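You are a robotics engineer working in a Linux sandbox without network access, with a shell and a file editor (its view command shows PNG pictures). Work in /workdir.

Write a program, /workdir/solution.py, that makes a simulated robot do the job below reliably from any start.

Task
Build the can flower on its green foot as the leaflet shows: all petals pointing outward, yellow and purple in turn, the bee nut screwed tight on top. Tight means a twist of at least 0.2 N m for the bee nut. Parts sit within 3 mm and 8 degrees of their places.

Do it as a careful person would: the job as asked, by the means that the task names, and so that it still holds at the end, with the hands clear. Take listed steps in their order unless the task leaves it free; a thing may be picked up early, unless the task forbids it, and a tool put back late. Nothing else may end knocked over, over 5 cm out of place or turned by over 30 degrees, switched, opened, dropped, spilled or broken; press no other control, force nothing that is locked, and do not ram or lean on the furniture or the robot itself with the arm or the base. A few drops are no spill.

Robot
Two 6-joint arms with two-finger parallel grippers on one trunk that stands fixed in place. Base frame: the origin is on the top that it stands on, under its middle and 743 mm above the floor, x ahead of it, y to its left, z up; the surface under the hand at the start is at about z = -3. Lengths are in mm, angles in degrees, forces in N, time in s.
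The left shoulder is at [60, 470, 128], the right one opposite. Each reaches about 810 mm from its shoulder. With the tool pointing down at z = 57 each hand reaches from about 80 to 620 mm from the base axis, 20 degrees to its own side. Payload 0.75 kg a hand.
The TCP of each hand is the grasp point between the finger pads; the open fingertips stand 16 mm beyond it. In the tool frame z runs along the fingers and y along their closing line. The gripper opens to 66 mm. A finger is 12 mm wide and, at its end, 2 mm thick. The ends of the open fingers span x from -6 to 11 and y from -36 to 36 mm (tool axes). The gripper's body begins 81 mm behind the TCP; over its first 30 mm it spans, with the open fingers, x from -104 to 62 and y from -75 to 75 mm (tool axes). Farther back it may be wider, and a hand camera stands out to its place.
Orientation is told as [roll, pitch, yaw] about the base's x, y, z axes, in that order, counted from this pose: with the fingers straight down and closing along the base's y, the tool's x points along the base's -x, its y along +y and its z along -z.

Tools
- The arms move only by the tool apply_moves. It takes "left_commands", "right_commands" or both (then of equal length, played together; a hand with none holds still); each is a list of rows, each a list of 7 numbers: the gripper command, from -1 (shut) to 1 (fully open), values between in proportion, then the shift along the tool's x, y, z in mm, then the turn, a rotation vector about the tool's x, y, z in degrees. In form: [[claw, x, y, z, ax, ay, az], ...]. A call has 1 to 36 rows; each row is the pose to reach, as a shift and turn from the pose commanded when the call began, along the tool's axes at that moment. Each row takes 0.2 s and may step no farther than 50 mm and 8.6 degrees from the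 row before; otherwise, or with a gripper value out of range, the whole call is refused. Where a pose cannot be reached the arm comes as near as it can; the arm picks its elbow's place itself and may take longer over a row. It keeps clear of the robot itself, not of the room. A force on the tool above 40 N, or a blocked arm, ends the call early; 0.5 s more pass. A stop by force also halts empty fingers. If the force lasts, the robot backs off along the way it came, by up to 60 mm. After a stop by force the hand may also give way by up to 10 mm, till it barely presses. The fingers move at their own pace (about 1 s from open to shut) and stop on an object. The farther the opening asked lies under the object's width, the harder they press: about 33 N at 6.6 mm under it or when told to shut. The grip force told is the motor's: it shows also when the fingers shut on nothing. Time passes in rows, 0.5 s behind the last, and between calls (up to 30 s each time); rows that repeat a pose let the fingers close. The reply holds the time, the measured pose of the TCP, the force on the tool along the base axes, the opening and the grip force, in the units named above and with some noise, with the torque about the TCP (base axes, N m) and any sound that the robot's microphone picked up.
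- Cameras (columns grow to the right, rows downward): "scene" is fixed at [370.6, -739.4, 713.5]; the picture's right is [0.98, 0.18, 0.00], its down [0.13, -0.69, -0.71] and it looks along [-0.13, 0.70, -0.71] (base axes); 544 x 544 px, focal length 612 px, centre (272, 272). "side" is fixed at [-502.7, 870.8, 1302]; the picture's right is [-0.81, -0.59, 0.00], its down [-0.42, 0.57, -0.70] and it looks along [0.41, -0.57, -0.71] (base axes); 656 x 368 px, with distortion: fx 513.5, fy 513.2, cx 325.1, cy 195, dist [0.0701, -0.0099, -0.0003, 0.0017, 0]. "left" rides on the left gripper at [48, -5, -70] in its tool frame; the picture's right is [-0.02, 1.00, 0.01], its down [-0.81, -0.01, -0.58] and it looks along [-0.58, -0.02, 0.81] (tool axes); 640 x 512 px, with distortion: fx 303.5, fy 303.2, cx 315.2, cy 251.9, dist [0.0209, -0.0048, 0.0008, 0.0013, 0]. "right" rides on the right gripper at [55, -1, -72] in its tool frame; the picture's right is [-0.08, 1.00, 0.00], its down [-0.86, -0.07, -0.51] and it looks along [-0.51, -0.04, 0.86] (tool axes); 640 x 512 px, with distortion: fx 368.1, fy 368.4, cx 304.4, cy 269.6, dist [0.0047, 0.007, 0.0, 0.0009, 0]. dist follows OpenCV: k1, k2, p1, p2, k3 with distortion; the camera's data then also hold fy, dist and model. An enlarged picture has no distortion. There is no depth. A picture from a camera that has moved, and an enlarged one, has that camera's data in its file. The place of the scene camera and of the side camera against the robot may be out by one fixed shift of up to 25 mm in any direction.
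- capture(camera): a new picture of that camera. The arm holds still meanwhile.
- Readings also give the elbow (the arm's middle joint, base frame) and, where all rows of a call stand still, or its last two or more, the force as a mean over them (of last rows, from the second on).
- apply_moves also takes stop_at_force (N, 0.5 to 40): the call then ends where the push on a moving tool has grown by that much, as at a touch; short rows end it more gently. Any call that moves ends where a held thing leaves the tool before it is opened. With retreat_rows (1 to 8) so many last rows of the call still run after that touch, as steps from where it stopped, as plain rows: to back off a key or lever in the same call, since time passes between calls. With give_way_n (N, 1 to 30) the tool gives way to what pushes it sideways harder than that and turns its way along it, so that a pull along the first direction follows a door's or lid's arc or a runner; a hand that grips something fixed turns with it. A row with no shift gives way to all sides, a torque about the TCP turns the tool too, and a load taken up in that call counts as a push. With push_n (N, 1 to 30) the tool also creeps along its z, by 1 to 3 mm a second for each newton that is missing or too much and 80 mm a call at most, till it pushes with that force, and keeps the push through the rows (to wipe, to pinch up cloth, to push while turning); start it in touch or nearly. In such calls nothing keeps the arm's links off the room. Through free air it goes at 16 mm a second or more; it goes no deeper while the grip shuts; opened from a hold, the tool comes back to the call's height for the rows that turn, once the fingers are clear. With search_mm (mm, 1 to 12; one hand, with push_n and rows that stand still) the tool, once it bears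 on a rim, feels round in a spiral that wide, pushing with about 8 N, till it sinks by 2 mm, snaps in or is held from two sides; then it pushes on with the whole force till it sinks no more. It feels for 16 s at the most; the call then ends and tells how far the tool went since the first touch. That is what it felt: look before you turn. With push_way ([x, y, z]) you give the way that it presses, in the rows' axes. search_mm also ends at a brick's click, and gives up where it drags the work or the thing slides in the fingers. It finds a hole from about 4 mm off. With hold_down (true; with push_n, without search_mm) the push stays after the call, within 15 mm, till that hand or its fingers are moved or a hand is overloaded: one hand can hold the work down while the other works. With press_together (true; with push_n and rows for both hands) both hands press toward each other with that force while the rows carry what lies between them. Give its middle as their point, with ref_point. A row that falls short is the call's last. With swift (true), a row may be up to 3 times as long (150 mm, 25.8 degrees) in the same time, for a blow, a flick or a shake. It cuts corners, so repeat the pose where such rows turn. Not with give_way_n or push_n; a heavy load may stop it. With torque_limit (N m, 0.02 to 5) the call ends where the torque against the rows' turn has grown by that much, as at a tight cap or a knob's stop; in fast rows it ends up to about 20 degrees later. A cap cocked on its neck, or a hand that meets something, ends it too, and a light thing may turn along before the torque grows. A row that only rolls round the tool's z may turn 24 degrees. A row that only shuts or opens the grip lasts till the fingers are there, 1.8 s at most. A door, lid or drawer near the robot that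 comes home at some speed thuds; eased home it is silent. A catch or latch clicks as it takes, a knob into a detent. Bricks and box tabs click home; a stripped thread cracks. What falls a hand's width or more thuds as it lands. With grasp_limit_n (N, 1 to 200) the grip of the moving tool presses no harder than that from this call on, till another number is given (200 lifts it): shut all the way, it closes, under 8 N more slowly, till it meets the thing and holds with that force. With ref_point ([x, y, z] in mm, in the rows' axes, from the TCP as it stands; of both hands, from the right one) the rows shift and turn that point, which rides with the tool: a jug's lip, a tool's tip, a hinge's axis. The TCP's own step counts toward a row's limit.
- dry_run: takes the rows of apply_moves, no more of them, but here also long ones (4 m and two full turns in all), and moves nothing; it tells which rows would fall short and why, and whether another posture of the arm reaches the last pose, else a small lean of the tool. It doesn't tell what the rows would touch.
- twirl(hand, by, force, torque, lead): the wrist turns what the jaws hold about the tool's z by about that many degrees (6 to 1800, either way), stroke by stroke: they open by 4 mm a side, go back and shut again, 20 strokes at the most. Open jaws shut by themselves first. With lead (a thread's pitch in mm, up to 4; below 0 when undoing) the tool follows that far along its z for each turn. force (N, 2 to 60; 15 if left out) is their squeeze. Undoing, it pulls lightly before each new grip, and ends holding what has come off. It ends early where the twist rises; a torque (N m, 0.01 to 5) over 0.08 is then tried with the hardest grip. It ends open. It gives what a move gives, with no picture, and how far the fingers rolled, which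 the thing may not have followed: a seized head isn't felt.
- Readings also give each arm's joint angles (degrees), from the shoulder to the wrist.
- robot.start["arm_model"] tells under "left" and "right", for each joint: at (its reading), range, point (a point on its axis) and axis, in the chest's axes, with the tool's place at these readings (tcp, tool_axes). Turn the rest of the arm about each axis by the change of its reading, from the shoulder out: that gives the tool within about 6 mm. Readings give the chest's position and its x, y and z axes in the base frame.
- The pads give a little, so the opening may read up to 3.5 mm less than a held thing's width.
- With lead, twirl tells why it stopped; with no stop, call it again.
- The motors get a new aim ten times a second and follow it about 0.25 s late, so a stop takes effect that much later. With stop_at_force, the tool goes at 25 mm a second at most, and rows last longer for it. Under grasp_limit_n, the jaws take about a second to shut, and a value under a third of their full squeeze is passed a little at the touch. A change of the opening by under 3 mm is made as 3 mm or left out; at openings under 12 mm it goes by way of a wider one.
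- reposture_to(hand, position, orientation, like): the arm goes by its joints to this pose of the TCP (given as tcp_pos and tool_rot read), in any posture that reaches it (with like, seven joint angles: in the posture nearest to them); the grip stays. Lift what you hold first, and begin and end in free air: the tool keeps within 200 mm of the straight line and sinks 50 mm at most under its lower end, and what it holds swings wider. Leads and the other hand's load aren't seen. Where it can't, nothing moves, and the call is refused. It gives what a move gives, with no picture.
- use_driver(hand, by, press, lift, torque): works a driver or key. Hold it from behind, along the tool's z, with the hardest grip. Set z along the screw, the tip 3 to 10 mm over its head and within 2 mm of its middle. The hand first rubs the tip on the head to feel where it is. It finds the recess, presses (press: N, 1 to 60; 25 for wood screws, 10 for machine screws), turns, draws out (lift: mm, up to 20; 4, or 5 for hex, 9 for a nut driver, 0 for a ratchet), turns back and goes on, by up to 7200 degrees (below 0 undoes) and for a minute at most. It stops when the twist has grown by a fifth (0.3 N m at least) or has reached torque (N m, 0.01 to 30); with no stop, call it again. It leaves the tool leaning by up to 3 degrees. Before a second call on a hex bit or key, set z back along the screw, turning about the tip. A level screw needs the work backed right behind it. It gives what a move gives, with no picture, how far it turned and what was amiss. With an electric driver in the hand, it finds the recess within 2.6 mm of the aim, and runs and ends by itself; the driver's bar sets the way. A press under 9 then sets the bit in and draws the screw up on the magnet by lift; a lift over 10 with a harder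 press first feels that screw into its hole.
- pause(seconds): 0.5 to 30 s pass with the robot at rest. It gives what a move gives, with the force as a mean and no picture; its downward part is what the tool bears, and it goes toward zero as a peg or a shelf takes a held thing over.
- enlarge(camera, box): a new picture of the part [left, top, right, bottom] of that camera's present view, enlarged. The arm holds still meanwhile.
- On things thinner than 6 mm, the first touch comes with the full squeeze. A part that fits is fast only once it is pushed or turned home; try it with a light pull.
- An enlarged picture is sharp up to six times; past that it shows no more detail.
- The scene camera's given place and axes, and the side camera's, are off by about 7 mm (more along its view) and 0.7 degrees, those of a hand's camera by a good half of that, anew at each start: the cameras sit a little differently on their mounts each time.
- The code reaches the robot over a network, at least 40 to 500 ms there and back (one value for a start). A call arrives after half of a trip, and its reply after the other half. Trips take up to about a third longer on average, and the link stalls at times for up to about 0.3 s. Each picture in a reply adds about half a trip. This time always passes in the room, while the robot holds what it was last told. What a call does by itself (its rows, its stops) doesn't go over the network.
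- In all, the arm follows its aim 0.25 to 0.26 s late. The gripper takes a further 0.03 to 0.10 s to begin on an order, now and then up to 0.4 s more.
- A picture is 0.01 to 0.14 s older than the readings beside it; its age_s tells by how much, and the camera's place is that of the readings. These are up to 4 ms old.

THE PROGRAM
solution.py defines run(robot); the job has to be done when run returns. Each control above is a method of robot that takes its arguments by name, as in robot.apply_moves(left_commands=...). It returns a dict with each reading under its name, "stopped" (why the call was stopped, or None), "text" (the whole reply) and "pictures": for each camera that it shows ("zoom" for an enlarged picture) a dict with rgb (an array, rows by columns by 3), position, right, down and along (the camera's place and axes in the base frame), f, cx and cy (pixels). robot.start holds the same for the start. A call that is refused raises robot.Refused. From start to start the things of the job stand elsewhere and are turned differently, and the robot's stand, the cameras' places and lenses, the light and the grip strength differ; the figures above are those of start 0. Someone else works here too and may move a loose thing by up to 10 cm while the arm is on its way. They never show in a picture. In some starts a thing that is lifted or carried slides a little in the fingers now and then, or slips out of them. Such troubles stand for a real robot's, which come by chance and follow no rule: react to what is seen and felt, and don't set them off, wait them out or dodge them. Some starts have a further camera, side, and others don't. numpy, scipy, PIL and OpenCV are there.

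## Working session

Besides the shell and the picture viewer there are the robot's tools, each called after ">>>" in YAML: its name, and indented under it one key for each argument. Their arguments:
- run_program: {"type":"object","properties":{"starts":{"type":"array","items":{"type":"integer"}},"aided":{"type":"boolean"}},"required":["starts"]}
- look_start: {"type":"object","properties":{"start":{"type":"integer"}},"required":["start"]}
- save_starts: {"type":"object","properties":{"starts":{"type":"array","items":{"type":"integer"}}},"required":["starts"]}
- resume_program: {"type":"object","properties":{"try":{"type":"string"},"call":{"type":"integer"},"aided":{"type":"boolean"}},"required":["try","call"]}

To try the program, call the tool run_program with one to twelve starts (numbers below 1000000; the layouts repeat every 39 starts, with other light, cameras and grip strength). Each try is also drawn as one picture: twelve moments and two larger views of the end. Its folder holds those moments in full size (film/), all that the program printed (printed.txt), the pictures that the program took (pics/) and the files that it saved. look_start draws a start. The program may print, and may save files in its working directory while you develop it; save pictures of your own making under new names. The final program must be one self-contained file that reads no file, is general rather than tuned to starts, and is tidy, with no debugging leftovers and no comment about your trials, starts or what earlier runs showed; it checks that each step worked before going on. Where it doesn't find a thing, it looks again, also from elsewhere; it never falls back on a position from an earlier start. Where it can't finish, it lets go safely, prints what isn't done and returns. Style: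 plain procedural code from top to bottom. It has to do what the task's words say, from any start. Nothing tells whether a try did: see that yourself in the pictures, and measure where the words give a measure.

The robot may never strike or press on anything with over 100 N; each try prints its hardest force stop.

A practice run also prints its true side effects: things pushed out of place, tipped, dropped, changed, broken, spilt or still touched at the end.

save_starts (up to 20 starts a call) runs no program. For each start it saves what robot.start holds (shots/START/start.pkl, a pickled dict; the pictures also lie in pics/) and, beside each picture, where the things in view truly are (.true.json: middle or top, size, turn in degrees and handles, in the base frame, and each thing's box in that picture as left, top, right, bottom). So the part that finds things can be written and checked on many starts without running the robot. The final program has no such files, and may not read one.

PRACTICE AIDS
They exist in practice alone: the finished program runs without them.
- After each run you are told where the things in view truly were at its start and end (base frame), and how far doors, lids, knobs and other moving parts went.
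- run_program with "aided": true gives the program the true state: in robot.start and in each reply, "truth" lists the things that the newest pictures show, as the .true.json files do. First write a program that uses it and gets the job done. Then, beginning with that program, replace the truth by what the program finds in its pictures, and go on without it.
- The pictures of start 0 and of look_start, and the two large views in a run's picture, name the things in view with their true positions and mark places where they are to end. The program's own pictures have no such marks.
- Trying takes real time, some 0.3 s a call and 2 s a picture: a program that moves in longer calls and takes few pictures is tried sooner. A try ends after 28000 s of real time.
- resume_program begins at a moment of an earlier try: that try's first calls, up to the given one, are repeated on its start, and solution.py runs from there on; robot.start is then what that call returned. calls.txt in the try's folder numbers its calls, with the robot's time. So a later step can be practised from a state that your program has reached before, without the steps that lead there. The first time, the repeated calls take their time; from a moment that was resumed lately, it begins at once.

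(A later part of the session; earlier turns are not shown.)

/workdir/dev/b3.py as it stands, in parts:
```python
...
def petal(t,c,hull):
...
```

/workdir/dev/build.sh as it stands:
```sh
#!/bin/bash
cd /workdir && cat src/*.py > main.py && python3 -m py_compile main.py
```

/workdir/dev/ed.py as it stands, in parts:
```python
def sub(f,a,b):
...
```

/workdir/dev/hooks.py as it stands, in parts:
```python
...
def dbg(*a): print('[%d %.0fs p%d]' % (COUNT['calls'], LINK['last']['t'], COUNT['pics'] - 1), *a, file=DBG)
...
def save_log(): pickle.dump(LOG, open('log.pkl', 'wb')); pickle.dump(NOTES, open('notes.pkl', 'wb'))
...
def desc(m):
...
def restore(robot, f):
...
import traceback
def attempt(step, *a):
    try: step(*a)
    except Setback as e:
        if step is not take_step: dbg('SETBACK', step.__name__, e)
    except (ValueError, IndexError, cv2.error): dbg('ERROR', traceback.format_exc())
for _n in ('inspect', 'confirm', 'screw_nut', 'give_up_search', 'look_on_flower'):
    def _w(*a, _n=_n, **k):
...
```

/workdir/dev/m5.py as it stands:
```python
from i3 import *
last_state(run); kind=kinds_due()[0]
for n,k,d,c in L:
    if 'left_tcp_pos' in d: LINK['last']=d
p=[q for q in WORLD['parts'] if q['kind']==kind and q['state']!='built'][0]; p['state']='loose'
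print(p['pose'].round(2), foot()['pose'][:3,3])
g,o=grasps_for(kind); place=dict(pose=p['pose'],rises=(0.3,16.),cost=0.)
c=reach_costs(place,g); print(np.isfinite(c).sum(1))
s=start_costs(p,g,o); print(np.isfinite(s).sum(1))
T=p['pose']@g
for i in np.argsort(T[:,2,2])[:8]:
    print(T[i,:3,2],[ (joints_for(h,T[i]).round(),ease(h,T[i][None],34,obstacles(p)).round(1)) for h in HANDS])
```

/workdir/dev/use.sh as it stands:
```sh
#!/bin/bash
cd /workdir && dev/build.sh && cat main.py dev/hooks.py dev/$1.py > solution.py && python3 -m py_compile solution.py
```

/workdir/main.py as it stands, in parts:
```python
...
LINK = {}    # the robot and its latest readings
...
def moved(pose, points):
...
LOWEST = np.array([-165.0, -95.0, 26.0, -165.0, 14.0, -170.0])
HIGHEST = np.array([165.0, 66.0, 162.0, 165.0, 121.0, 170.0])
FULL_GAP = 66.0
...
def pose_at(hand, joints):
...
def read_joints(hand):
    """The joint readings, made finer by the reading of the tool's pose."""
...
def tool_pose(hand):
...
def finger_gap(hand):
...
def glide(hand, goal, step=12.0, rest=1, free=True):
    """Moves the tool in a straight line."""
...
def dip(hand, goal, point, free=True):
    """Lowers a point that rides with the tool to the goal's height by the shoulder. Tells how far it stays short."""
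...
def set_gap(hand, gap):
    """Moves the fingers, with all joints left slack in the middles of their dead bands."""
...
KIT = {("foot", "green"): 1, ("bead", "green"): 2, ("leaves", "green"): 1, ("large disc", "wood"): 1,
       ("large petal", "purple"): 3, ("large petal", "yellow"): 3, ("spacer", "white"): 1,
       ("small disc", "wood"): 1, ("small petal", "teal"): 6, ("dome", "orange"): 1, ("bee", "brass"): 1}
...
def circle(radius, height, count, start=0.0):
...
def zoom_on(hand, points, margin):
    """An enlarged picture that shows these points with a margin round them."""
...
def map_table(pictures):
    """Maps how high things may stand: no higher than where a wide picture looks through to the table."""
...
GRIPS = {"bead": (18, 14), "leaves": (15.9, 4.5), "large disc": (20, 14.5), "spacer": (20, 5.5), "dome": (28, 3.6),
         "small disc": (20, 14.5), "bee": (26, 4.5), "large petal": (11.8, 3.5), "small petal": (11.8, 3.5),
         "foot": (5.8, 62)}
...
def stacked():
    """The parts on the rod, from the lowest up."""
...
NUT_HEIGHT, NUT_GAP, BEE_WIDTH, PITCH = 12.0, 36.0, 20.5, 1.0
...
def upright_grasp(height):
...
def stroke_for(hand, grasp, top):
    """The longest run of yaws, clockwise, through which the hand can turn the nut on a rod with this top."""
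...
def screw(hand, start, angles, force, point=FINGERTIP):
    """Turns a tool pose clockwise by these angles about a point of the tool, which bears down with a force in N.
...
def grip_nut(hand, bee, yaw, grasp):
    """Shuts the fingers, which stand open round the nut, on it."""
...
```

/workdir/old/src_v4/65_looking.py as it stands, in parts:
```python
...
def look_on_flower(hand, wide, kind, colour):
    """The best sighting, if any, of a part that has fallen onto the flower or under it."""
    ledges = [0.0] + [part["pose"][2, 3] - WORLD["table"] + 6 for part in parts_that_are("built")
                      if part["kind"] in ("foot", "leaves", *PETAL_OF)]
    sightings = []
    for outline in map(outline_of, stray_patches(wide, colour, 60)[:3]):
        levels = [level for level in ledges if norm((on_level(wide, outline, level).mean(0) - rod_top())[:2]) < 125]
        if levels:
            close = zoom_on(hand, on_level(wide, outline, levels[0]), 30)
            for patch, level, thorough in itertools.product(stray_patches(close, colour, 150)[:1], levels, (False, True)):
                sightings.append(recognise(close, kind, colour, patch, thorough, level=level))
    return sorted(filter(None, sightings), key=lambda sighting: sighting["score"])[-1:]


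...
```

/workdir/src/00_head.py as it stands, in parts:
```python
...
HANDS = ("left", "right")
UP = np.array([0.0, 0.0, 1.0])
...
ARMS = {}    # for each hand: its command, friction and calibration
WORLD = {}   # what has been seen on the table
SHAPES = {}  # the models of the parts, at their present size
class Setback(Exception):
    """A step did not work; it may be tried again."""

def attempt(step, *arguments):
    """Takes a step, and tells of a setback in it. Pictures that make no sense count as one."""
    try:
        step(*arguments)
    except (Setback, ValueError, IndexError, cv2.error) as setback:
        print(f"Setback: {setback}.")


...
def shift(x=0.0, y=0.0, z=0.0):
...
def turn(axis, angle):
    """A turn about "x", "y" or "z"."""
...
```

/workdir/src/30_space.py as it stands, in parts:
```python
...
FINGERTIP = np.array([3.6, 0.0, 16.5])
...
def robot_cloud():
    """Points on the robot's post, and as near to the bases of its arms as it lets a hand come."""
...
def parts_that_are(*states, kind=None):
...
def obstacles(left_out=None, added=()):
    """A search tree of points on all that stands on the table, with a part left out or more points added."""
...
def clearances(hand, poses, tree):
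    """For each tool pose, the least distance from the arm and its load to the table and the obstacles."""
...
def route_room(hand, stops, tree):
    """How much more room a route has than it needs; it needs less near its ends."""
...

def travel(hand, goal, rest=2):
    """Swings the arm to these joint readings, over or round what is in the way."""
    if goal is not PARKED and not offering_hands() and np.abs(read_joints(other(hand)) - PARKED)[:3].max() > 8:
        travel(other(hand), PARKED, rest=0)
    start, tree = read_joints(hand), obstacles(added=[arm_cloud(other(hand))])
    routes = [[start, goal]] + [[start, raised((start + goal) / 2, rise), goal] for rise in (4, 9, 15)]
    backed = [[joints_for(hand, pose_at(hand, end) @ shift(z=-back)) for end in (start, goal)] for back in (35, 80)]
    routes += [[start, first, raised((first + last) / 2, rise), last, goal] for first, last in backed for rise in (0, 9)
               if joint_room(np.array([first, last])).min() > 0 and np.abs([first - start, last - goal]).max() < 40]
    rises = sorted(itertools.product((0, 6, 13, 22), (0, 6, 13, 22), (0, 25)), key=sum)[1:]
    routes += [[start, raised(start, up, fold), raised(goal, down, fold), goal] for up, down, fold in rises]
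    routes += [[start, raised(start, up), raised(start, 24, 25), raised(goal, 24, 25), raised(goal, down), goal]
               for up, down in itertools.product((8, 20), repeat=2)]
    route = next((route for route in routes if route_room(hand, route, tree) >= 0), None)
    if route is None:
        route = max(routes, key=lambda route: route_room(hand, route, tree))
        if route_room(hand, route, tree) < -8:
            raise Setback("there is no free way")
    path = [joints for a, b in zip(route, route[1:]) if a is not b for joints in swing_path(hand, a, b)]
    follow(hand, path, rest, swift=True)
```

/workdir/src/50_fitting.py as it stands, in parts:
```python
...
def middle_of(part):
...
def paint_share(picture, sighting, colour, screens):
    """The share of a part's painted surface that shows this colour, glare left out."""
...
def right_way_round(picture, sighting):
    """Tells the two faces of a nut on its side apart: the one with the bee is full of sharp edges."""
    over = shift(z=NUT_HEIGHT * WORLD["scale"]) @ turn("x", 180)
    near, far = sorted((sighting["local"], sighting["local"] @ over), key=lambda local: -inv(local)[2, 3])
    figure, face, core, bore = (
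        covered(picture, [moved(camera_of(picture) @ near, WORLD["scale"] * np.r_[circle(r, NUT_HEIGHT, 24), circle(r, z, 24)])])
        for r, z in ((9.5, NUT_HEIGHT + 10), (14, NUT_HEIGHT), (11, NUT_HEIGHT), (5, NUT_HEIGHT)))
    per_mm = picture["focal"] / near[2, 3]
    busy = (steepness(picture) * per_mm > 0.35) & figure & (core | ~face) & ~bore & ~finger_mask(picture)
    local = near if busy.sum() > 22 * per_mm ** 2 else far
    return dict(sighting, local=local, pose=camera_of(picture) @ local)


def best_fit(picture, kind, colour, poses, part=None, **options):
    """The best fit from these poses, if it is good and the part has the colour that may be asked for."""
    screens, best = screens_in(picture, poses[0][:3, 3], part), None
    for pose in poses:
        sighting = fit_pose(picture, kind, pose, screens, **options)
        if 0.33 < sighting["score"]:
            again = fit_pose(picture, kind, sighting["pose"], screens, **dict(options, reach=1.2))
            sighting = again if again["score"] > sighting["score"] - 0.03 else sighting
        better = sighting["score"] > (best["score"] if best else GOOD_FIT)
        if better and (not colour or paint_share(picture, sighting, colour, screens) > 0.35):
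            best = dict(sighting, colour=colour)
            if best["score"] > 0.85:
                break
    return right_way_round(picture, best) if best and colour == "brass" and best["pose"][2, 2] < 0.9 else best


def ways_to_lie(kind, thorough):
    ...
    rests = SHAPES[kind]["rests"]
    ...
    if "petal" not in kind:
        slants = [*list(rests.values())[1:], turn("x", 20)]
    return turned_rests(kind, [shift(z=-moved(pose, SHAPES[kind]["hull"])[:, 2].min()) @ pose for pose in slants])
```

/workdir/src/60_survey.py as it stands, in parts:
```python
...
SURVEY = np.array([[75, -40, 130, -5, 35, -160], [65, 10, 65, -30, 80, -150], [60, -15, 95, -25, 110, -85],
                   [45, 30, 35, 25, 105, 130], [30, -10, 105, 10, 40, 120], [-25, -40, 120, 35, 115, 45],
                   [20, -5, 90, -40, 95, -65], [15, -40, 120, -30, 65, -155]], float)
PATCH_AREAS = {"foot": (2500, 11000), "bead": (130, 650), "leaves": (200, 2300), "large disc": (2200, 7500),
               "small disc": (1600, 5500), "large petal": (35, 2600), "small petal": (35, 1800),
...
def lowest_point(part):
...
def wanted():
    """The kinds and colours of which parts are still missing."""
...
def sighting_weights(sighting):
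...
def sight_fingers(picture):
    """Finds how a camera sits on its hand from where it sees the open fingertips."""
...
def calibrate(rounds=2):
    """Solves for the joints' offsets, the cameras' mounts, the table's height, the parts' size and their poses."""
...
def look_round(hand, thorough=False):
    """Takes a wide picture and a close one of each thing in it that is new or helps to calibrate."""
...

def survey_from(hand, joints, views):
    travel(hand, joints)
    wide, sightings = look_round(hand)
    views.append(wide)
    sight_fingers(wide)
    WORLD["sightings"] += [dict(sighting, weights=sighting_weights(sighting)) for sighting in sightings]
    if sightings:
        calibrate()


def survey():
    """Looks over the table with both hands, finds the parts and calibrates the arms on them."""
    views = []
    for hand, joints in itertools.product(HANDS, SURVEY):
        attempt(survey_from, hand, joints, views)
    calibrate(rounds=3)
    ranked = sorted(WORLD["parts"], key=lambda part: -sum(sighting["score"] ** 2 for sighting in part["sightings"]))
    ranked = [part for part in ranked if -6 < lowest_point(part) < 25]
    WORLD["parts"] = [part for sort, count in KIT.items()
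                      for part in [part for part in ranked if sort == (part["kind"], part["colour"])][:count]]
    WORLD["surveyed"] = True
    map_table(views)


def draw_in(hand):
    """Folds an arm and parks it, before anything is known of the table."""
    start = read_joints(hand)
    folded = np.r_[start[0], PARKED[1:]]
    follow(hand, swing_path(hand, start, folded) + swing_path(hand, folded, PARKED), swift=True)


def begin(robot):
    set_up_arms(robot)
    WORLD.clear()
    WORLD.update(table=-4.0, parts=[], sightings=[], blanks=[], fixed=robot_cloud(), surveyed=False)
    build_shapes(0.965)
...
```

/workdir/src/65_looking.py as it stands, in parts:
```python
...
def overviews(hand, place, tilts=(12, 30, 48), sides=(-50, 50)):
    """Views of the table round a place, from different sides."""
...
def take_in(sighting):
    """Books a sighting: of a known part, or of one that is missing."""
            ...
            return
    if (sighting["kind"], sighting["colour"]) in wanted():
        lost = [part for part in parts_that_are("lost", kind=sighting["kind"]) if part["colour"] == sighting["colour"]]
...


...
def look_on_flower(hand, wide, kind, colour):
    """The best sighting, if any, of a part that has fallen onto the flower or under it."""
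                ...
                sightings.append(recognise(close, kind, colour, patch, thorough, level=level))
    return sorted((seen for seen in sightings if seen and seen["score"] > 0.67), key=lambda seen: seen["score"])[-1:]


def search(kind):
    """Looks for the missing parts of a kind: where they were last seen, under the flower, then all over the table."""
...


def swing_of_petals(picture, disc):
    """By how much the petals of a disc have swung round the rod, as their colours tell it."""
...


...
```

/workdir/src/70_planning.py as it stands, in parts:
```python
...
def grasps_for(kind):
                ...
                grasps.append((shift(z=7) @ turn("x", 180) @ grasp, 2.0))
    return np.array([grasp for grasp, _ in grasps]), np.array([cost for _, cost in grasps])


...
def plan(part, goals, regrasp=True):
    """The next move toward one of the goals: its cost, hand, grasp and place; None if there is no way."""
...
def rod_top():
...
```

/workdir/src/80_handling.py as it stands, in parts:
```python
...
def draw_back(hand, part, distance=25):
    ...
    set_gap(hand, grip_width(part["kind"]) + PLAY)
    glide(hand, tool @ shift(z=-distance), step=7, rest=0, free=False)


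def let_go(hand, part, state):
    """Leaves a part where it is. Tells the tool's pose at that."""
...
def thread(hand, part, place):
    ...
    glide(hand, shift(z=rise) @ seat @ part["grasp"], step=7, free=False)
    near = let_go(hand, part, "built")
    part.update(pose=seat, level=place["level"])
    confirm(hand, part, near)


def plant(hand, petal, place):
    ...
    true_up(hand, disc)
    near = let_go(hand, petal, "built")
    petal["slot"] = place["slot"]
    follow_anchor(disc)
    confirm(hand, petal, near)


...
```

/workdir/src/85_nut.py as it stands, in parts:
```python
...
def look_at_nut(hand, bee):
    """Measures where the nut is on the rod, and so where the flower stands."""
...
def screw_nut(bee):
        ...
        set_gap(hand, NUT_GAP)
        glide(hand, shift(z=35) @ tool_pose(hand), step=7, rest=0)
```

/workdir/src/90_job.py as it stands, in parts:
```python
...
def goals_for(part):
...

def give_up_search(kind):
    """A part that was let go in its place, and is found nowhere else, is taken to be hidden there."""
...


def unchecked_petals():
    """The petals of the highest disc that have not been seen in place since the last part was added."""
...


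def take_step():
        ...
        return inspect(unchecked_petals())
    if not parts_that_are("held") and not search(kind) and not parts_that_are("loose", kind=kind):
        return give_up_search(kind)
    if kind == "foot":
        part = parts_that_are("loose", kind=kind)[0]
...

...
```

```bash
cd /workdir/dev; export OMP_NUM_THREADS=1; cat > /tmp/e.py <<'E'
from ed import sub
# A
sub('50_fitting.py','''    """The best fit from these poses, if it is good and the part has the colour that may be asked for."""''',
'''    """The best fit from these poses, if it is good and shows the colour. A known part may do without by fitting well."""''')
sub('50_fitting.py','''        if better and (not colour or paint_share(picture, sighting, colour, screens) > 0.35):''',
'''        if better and (not colour or part and sighting["score"] > 0.78 or paint_share(picture, sighting, colour, screens) > 0.35):''')
sub('50_fitting.py','''        slants = [*list(rests.values())[1:], turn("x", 20)]''','''        slants = [*list(rests.values())[1:], turn("x", 20), turn("x", 45), turn("x", 135)]''')
sub('50_fitting.py','''    return right_way_round(picture, best) if best and colour == "brass" and best["pose"][2, 2] < 0.9 else best''',
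'''    if best and colour == "brass" and (best["pose"][2, 2] < 0.9 or 9 < lowest_point(best) < 22 and WORLD["surveyed"]):
        return right_way_round(picture, best)
    return best''')
sub('50_fitting.py','Tells the two faces of a nut on its side apart','Tells the two faces of a fallen nut apart')
# B
sub('60_survey.py','''PATCH_AREAS = {''','''SURVEYS = [[(hand, np.clip(joints + change, LOWEST, HIGHEST)) for hand, joints in itertools.product(HANDS, SURVEY)]
           for change in (0, [12, -4, 0, 0, 0, 40], [-12, -4, 0, 0, 0, -40])]
PATCH_AREAS = {''')
s=open('/workdir/src/60_survey.py').read()
a=s.index('def survey_from('); b=s.index('def draw_in(')
s=s[:a]+'''def survey_from(hand, joints, views):
    if clearances(hand, [pose_at(hand, joints)], obstacles())[0] > 9:
        travel(hand, joints)
        wide, sightings = look_round(hand, thorough=len(views) >= len(SURVEYS[0]))
        views.append(wide)
        sight_fingers(wide)
        WORLD["sightings"] += [dict(sighting, weights=sighting_weights(sighting)) for sighting in sightings]
        if sightings:
            calibrate()


def evidence(sightings):
    """How strongly sightings speak for a part; more than 1 will do."""
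    return sum(((sighting["score"] - 0.5) / 0.18) ** 2 for sighting in sightings)


def survey():
    """Looks over the table with both hands till all parts are found, and calibrates the arms on them."""
    views = []
    for looks in SURVEYS:
        for hand, joints in looks:
            attempt(survey_from, hand, joints, views)
        calibrate(rounds=3)
        ranked = sorted(WORLD["parts"], key=lambda part: -evidence(part["sightings"]))
        ranked = [part for part in ranked if -6 < lowest_point(part) < 25 and evidence(part["sightings"]) > 1]
        WORLD["parts"] = [part for sort, count in KIT.items()
                          for part in [part for part in ranked if sort == (part["kind"], part["colour"])][:count]]
        map_table(views)
        if not wanted():
            break
    WORLD["surveyed"] = True


'''+s[b:]
s=s.replace('blanks=[], fixed','blanks=[], sought=[], fixed')
open('/workdir/src/60_survey.py','w').write(s)
# C, D
sub('65_looking.py','''    if (sighting["kind"], sighting["colour"]) in wanted():''','''    if (sighting["kind"], sighting["colour"]) in wanted() and evidence([sighting]) > 1:''')
sub('65_looking.py','''    return sorted((seen for seen in sightings if seen and seen["score"] > 0.67), key=lambda seen: seen["score"])[-1:]''',
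'''    return sorted(filter(None, sightings), key=lambda sighting: sighting["score"])[-1:]''')
s=open('/workdir/src/65_looking.py').read()
a=s.index('def search('); b=s.index('def swing_of_petals(')
s=s[:a]+'''def search_from(hand, joints, sort):
    if sort in wanted() and clearances(hand, [pose_at(hand, joints)], obstacles())[0] > 9:
        travel(hand, joints)
        if ARMS[hand]["gap"] < FULL_GAP:
            set_gap(hand, FULL_GAP)
        wide, sightings = look_round(hand, thorough=True)
        for sighting in sightings:
            take_in(sighting)
        for sighting in look_on_flower(hand, wide, *sort) if sort in wanted() and parts_that_are("built") else ():
            take_in(sighting)


def search(sort):
    """Looks for the missing parts of a kind and colour: where they were last seen, under the flower, then all over.

    A part that was let go in its place, and is found nowhere else, is taken to be hidden there.
    """
    kind, looks = sort[0], []
    for part in parts_that_are("lost", kind=kind):
        place = middle_of(part)
        hands = sorted(HANDS, key=lambda hand: norm(tool_pose(hand)[:3, 3] - place))
        looks += [(hand, joints) for hand in hands for joints in overviews(hand, place)]
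    for hand in HANDS if looks and parts_that_are("built") else ():
        looks += [(hand, joints) for joints in overviews(hand, rod_top(), (52, 62), (-65, 0, 65))]
    for hand, joints in itertools.chain(looks, *SURVEYS):
        attempt(search_from, hand, joints, sort)
    for part in parts_that_are("lost", kind=kind):
        if "seat" in part and part["colour"] == sort[1]:
            print(f"A {kind} could not be checked.")
            part.update(state="built", pose=part.pop("seat"), checked=np.inf)
    if sort in wanted():
        WORLD["sought"].append(sort)
        raise Setback(f"a {kind} is not found")


'''+s[b:]
open('/workdir/src/65_looking.py','w').write(s)
s=open('/workdir/src/90_job.py').read()
a=s.index('def give_up_search('); b=s.index('def unchecked_petals(')
s=s[:a]+s[b:]
open('/workdir/src/90_job.py','w').write(s)
sub('90_job.py','''    if not parts_that_are("held") and not search(kind) and not parts_that_are("loose", kind=kind):
        return give_up_search(kind)
''','''    for sort in wanted() if not parts_that_are("held") else ():
        if sort not in WORLD["sought"] or sort[0] == kind and not parts_that_are("loose", kind=kind):
            return search(sort)
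''')
# E
sub('70_planning.py','''    return np.array([grasp for grasp, _ in grasps]), np.array([cost for _, cost in grasps])''','''    if "side" in SHAPES[kind]["rests"]:
        waist = shift(z=SHAPES[kind]["corners"][0][:, 2].max() / 2)
        grasps += [(waist @ turn("z", azimuth) @ turn("y", angle) @ shift(*3 * UP - FINGERTIP), 2.0)
                   for azimuth, angle in itertools.product(range(0, 360, 15), (-90, -72, -54, 54, 72, 90))]
    return np.array([grasp for grasp, _ in grasps]), np.array([cost for _, cost in grasps])''')
# F
sub('30_space.py','''def travel(hand, goal, rest=2):''','''def bent_route(hand, route, tree):
    """Shifts the stops of a route by trial till it has room."""
    dice, room = np.random.default_rng(0), route_room(hand, route, tree)
    route = np.array(route if len(route) > 3 else np.linspace(route[0], route[-1], 4))
    for _ in range(300):
        shifts = dice.normal(size=route.shape) * [1, 0.7, 1, 2, 2, 4] * dice.choice([0, 3, 12], (len(route), 1))
        trial = np.vstack([route[0], np.clip(route + shifts, LOWEST, HIGHEST)[1:-1], route[-1]])
        room, route = max((room, route), (route_room(hand, trial, tree), trial), key=lambda pair: pair[0])
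        if room >= -1:
            break
    if room < -8:
        raise Setback("there is no free way")
    return route


def travel(hand, goal, rest=2):''')
sub('30_space.py','''        route = max(routes, key=lambda route: route_room(hand, route, tree))
        if route_room(hand, route, tree) < -8:
            raise Setback("there is no free way")
''','''        route = bent_route(hand, max(routes[4:], key=lambda route: route_room(hand, route, tree)), tree)
''')
sub('30_space.py','''    dice, room = np.random.default_rng(0), route_room(hand, route, tree)
    route = np.array(route if len(route) > 3 else np.linspace(route[0], route[-1], 4))
''','''    dice, route, room = np.random.default_rng(0), np.array(route), route_room(hand, route, tree)
''')
# G
sub('80_handling.py','''    glide(hand, tool @ shift(z=-distance), step=7, rest=0, free=False)''','''    attempt(glide, hand, tool @ shift(z=-distance), step=7, rest=0, free=False)''')
sub('00_head.py','def attempt(step, *arguments):','def attempt(step, *arguments, **options):')
sub('00_head.py','        step(*arguments)','        step(*arguments, **options)')
sub('80_handling.py','''    near = let_go(hand, part, "built")
    part.update(pose=seat, level=place["level"])
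''','''    part["level"] = place["level"]
    near, part["pose"] = let_go(hand, part, "built"), seat
''')
sub('80_handling.py','''    near = let_go(hand, petal, "built")
    petal["slot"] = place["slot"]
''','''    petal["slot"] = place["slot"]
    near = let_go(hand, petal, "built")
''')
# I
sub('85_nut.py','''        glide(hand, shift(z=35) @ tool_pose(hand), step=7, rest=0)
''','''        glide(hand, shift(z=35) @ tool_pose(hand), step=7)
    look_at_nut(hand, bee)
''')
sub('/workdir/dev/hooks.py','''def attempt(step, *a):
    try: step(*a)''','''def attempt(step, *a, **k):
    try: step(*a, **k)''')
sub('/workdir/dev/hooks.py',"'give_up_search', ","")
E
python3 - < /tmp/e.py; cd ..; dev/build.sh; python3 dev/undef.py; cd dev; python3 m11.py 041_start15 207 238 | grep -A1 "^2"; python3 m11.py 041_start26 571 | grep -A1 "^5"; cat >> m5.py <<'E'
t=time.time(); m=plan(p,goals_for(p)); print(desc(m), m and m['place']['pose'].round(1), time.time()-t)
WORLD['parts']=[]; WORLD['fixed']=robot_cloud()
for h in HANDS: ARMS[h]['offsets']=np.zeros(6); ARMS[h]['gap']=66
for S in SURVEYS: print([int(clearances(h,[pose_at(h,j)],obstacles())[0]) for h,j in S])
E
python3 m5.py 041_start15 | tail -8
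```

```text
unused {'change', 'SURVEY'}
long lines 0
207  100 1.2
0.8 left [[  73.   41.   80.   73.   36. -104.]
--
238  80 1.4
4.1 right [[105.  -2. 135. -30.  40. -99.]
571  92 1.0
6.0 right [[  41.   43.   60.   -0.   75. -132.]
[-0.01 -0.35 -0.94] [(array([ 37.,  35.,  83.,  22.,  52., 138.]), array([-0.7])), (array([ 58.,  73.,  12.,  -9., 114., -56.]), array([-0.7]))]
19.3 l az 75 lean 108 steps 3 [[ -0.5  -0.    0.9 318.9]
 [  0.9  -0.    0.5  93.6]
 [  0.    1.    0.    9.3]
 [  0.    0.    0.    1. ]] 2.5226917266845703
[24, 24, 24, 24, 24, 24, 24, 24, 24, 24, 24, 24, 24, 24, 24, 24]
[24, 24, 24, 24, 24, 24, 24, 24, 24, 24, 24, 24, 24, 24, 24, 24]
[24, 24, 24, 24, 24, 24, 24, 24, 24, 24, 24, 24, 24, 24, 24, 24]
```

```bash
cd /workdir; cat > dev/e21.py <<'E'
def run(robot):
    restore(robot,'041_start28/state_933.pkl'); WORLD['sought']=[]; hand='left'; bee=stacked()[-1]
    yaws=stroke_for(hand,upright_grasp(GRIPS['bee'][1]),rod_top()); grasp=upright_grasp(NUT_HEIGHT+3)
    def truth():
        zoom_on(hand,moved(bee['pose'],circle(5,18,8)),1.0); dbg([{k:v for k,v in t.items() if k not in('box','size')} for t in LINK.get('truth',[]) if 'bee' in t['name'] or 'foot' in t['name']])
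    try:
        truth()
        for yaw in yaws[:-9:6]:
            grip_nut(hand, bee, yaw, grasp)
            if finger_gap(hand) < BEE_WIDTH * WORLD["scale"]: break
            set_gap(hand, NUT_GAP)
        set_gap(hand, finger_gap(hand) + 4); dip(hand, shift(z=-6) @ tool_pose(hand), FINGERTIP, free=False); set_gap(hand, 0)
        start=tool_pose(hand)
        for press in range(6,27,4): screw(hand,start,np.zeros(2),[press-2,press])
        for angle in range(3,90,3):
            if screw(hand,start,[angle-1.5,angle],press)>0.36: break
        def roll(): return read_joints(hand)[5]
        truth()
        for limit in (None,0.1,0.15,0.2,0.25,0.3,None):
            start=tool_pose(hand)
            screw(hand,start,np.zeros(6),np.linspace(10,press,6)); r0=roll(); dbg('LIMIT',limit,r0)
            if limit is None:
                for a in np.arange(.6,6.1,.6): screw(hand,start,[a,a,a],press); dbg('   roll',round(a,1),round(roll()-r0,2))
            else:
                f0=follow
                globals()['follow']=lambda h,p,rest,free,swift: f0(h,p,rest,free,torque_limit=limit)
                try: screw(hand,start,np.arange(1,37)*.17,press)
                except Setback as e: dbg(LINK['last']['text'][-400:].split('chest axes')[-1], LINK['last'][hand+'_ft_torque'])
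                globals()['follow']=f0; dbg('   roll',round(roll()-r0,2))
        truth()
    finally: save_log()
E
dev/use.sh e21
```

```text
(no output)
```

>>> resume_program:
  try: "041_start28"
  call: 933
  aided: true

```text
start 28: the program crashed; ended at 1108 s after 16 calls; force stops 1, the hardest at 40 N; side effects: cf nut is still touched; picture: runs/042_start28/film.png
truly, at the start (base frame, mm): flower foot middle [340.0, 56.0, 68.0], turned -96.0 degrees; long stem bead middle [432.0, 51.0, 4.0], turned 111.0 degrees; pair of leaves middle [381.0, -76.0, -1.0], turned -80.0 degrees; long stem bead middle [307.0, 149.0, 4.0], turned -136.0 degrees; large slotted disc middle [188.0, -117.0, 4.0], turned 24.0 degrees; spacer bead middle [248.0, 369.0, 0.0], turned -162.0 degrees; small slotted disc middle [454.0, 167.0, 4.0], turned 118.0 degrees; domed bead middle [306.0, -48.0, -1.0], turned 91.0 degrees; large petal middle [441.0, -35.0, -5.0], turned -98.0 degrees; large petal middle [315.0, -112.0, -5.0], turned -132.0 degrees; large petal middle [390.0, -317.0, -5.0], turned -78.0 degrees; large petal middle [572.0, -223.0, -5.0], turned -84.0 degrees; large petal middle [309.0, -229.0, 3.0], turned 151.0 degrees; large petal middle [475.0, -257.0, 3.0], turned -9.0 degrees; small petal middle [165.0, 267.0, 4.0], turned 172.0 degrees; small petal middle [240.0, 55.0, 4.0], turned 44.0 degrees
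truly, at the end (base frame, mm): flower foot middle [340.0, 56.0, 68.0], turned -97.0 degrees; long stem bead middle [340.0, 55.0, 22.0], turned 111.0 degrees; pair of leaves middle [340.0, 56.0, 38.0], turned -150.0 degrees; long stem bead middle [340.0, 55.0, 55.0], turned 169.0 degrees; large slotted disc middle [340.0, 55.0, 76.0], turned 27.0 degrees; spacer bead middle [340.0, 55.0, 94.0], turned -163.0 degrees; small slotted disc middle [340.0, 55.0, 111.0], turned 116.0 degrees; domed bead middle [340.0, 55.0, 128.0], turned 89.0 degrees; large petal middle [287.0, 27.0, 79.0], turned -152.0 degrees; large petal middle [394.0, 83.0, 79.0], turned 28.0 degrees; large petal middle [343.0, 116.0, 79.0], turned 87.0 degrees; large petal middle [337.0, -5.0, 79.0], turned -93.0 degrees; large petal middle [391.0, 23.0, 79.0], turned -32.0 degrees; large petal middle [289.0, 88.0, 79.0], turned 147.0 degrees; small petal middle [366.0, 94.0, 112.0], turned 57.0 degrees; small petal middle [320.0, 97.0, 112.0], turned 116.0 degrees
Traceback (most recent call last):
  File "solution.py", line 2775, in run
    if screw(hand,start,[angle-1.5,angle],press)>0.36: break
       ~~~~~^^^^^^^^^^^^^^^^^^^^^^^^^^^^^^^^^^^^
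  File "solution.py", line 2659, in g
    try: r = f(*a, **k)
             ~^^^^^^^^^
  File "solution.py", line 2340, in screw
    follow(hand, path + np.outer(force, bearing_down), rest=0, free=False, swift=True)
    ~~~~~~^^^^^^^^^^^^^^^^^^^^^^^^^^^^^^^^^^^^^^^^^^^^^^^^^^^^^^^^^^^^^^^^^^^^^^^^^^^^
  File "solution.py", line 272, in follow
    send(hand, poses[1:] + poses[-1:] * rest, **options)
    ~~~~^^^^^^^^^^^^^^^^^^^^^^^^^^^^^^^^^^^^^^^^^^^^^^^^
  File "solution.py", line 245, in send
    raise Setback(reply["stopped"] or "the arm fell short")
<run_path>.Setback: stopped in row 2 (left hand): the force on the tool passed its limit at 40 N (the readings are from after the stop); the commanded pose is now the measured one
```

```bash
cd /workdir && ls && wc -l src/*.py && cat dev/e21.py && cat runs/042_start28/dbg.txt | head -30
```

```text
__pycache__
dev
main.py
old
pics
runs
shots
solution.py
src
start0
view
   107 src/00_head.py
   264 src/10_arm.py
   151 src/20_shapes.py
   148 src/30_space.py
   153 src/40_pictures.py
   244 src/50_fitting.py
    63 src/55_map.py
   279 src/60_survey.py
   248 src/65_looking.py
   315 src/70_planning.py
   297 src/80_handling.py
   177 src/85_nut.py
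   170 src/90_job.py
  2616 total
def run(robot):
    restore(robot,'041_start28/state_933.pkl'); WORLD['sought']=[]; hand='left'; bee=stacked()[-1]
    yaws=stroke_for(hand,upright_grasp(GRIPS['bee'][1]),rod_top()); grasp=upright_grasp(NUT_HEIGHT+3)
    def truth():
        zoom_on(hand,moved(bee['pose'],circle(5,18,8)),1.0); dbg([{k:v for k,v in t.items() if k not in('box','size')} for t in LINK.get('truth',[]) if 'bee' in t['name'] or 'foot' in t['name']])
    try:
        truth()
        for yaw in yaws[:-9:6]:
            grip_nut(hand, bee, yaw, grasp)
            if finger_gap(hand) < BEE_WIDTH * WORLD["scale"]: break
            set_gap(hand, NUT_GAP)
        set_gap(hand, finger_gap(hand) + 4); dip(hand, shift(z=-6) @ tool_pose(hand), FINGERTIP, free=False); set_gap(hand, 0)
        start=tool_pose(hand)
        for press in range(6,27,4): screw(hand,start,np.zeros(2),[press-2,press])
        for angle in range(3,90,3):
            if screw(hand,start,[angle-1.5,angle],press)>0.36: break
        def roll(): return read_joints(hand)[5]
        truth()
        for limit in (None,0.1,0.15,0.2,0.25,0.3,None):
            start=tool_pose(hand)
            screw(hand,start,np.zeros(6),np.linspace(10,press,6)); r0=roll(); dbg('LIMIT',limit,r0)
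            if limit is None:
                for a in np.arange(.6,6.1,.6): screw(hand,start,[a,a,a],press); dbg('   roll',round(a,1),round(roll()-r0,2))
            else:
                f0=follow
                globals()['follow']=lambda h,p,rest,free,swift: f0(h,p,rest,free,torque_limit=limit)
                try: screw(hand,start,np.arange(1,37)*.17,press)
                except Setback as e: dbg(LINK['last']['text'][-400:].split('chest axes')[-1], LINK['last'][hand+'_ft_torque'])
                globals()['follow']=f0; dbg('   roll',round(roll()-r0,2))
        truth()
    finally: save_log()
[1 1090s p0] [{'name': 'flower foot', 'centre': [340.0, 56.0, 68.0], 'yaw': -97.0, 'tilt': 0, 'foot_top_z': [-7.0, 143.0]}]
[3 1094s p0]     settle 0.7 1 [ 1.   0.5 -0.3] [ 0.  -0.4 -2.1]
[4 1095s p0]     dip  -2.1 [-0.1 -0.3 -1.6]
[7 1099s p0]     dip push 6.0 [ 0.  -0.5  3.4]
[9 1101s p0]     screw 0 T -0.05 [ 0.   0.  -0.1] Fz 17.6 gap 19.2 rise 1.5
[10 1102s p0]     screw 0 T -0.1 [ 0.   0.1 -0.1] Fz 13.7 gap 19.2 rise 1.5
[11 1103s p0]     screw 0 T -0.08 [ 0.   0.1 -0.1] Fz 17.8 gap 19.2 rise 1.5
[12 1104s p0]     screw 0 T -0.03 [ 0.   0.2 -0.1] Fz 27.5 gap 19.2 rise 1.5
[13 1105s p0]     screw 0 T -0.04 [ 0.   0.2 -0.2] Fz 33.7 gap 19.2 rise 1.5
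[14 1106s p0]     screw 0 T 0.0 [ 0.   0.2 -0.2] Fz 34.1 gap 19.2 rise 1.5
[15 1107s p0]     screw 3 T -0.01 [-0.2  0.7 -0.2] Fz 26.1 gap 18.9 rise 1.5
[16 1108s p0] STOPPED apply_moves stopped in row 2 (left hand): the force on the tool passed its limit at 40 N (the readings are from after the stop); the commanded pose is now the measured one
[16 1108s p0]     screw 6 T stopped in row 2 (left hand): the force on the tool passed its limit at 40 N (the readings are from after the stop); the commanded pose is now the measured one [-0.3  0.7 -0.2] Fz 3.5 gap 18.6 rise 1.5
```

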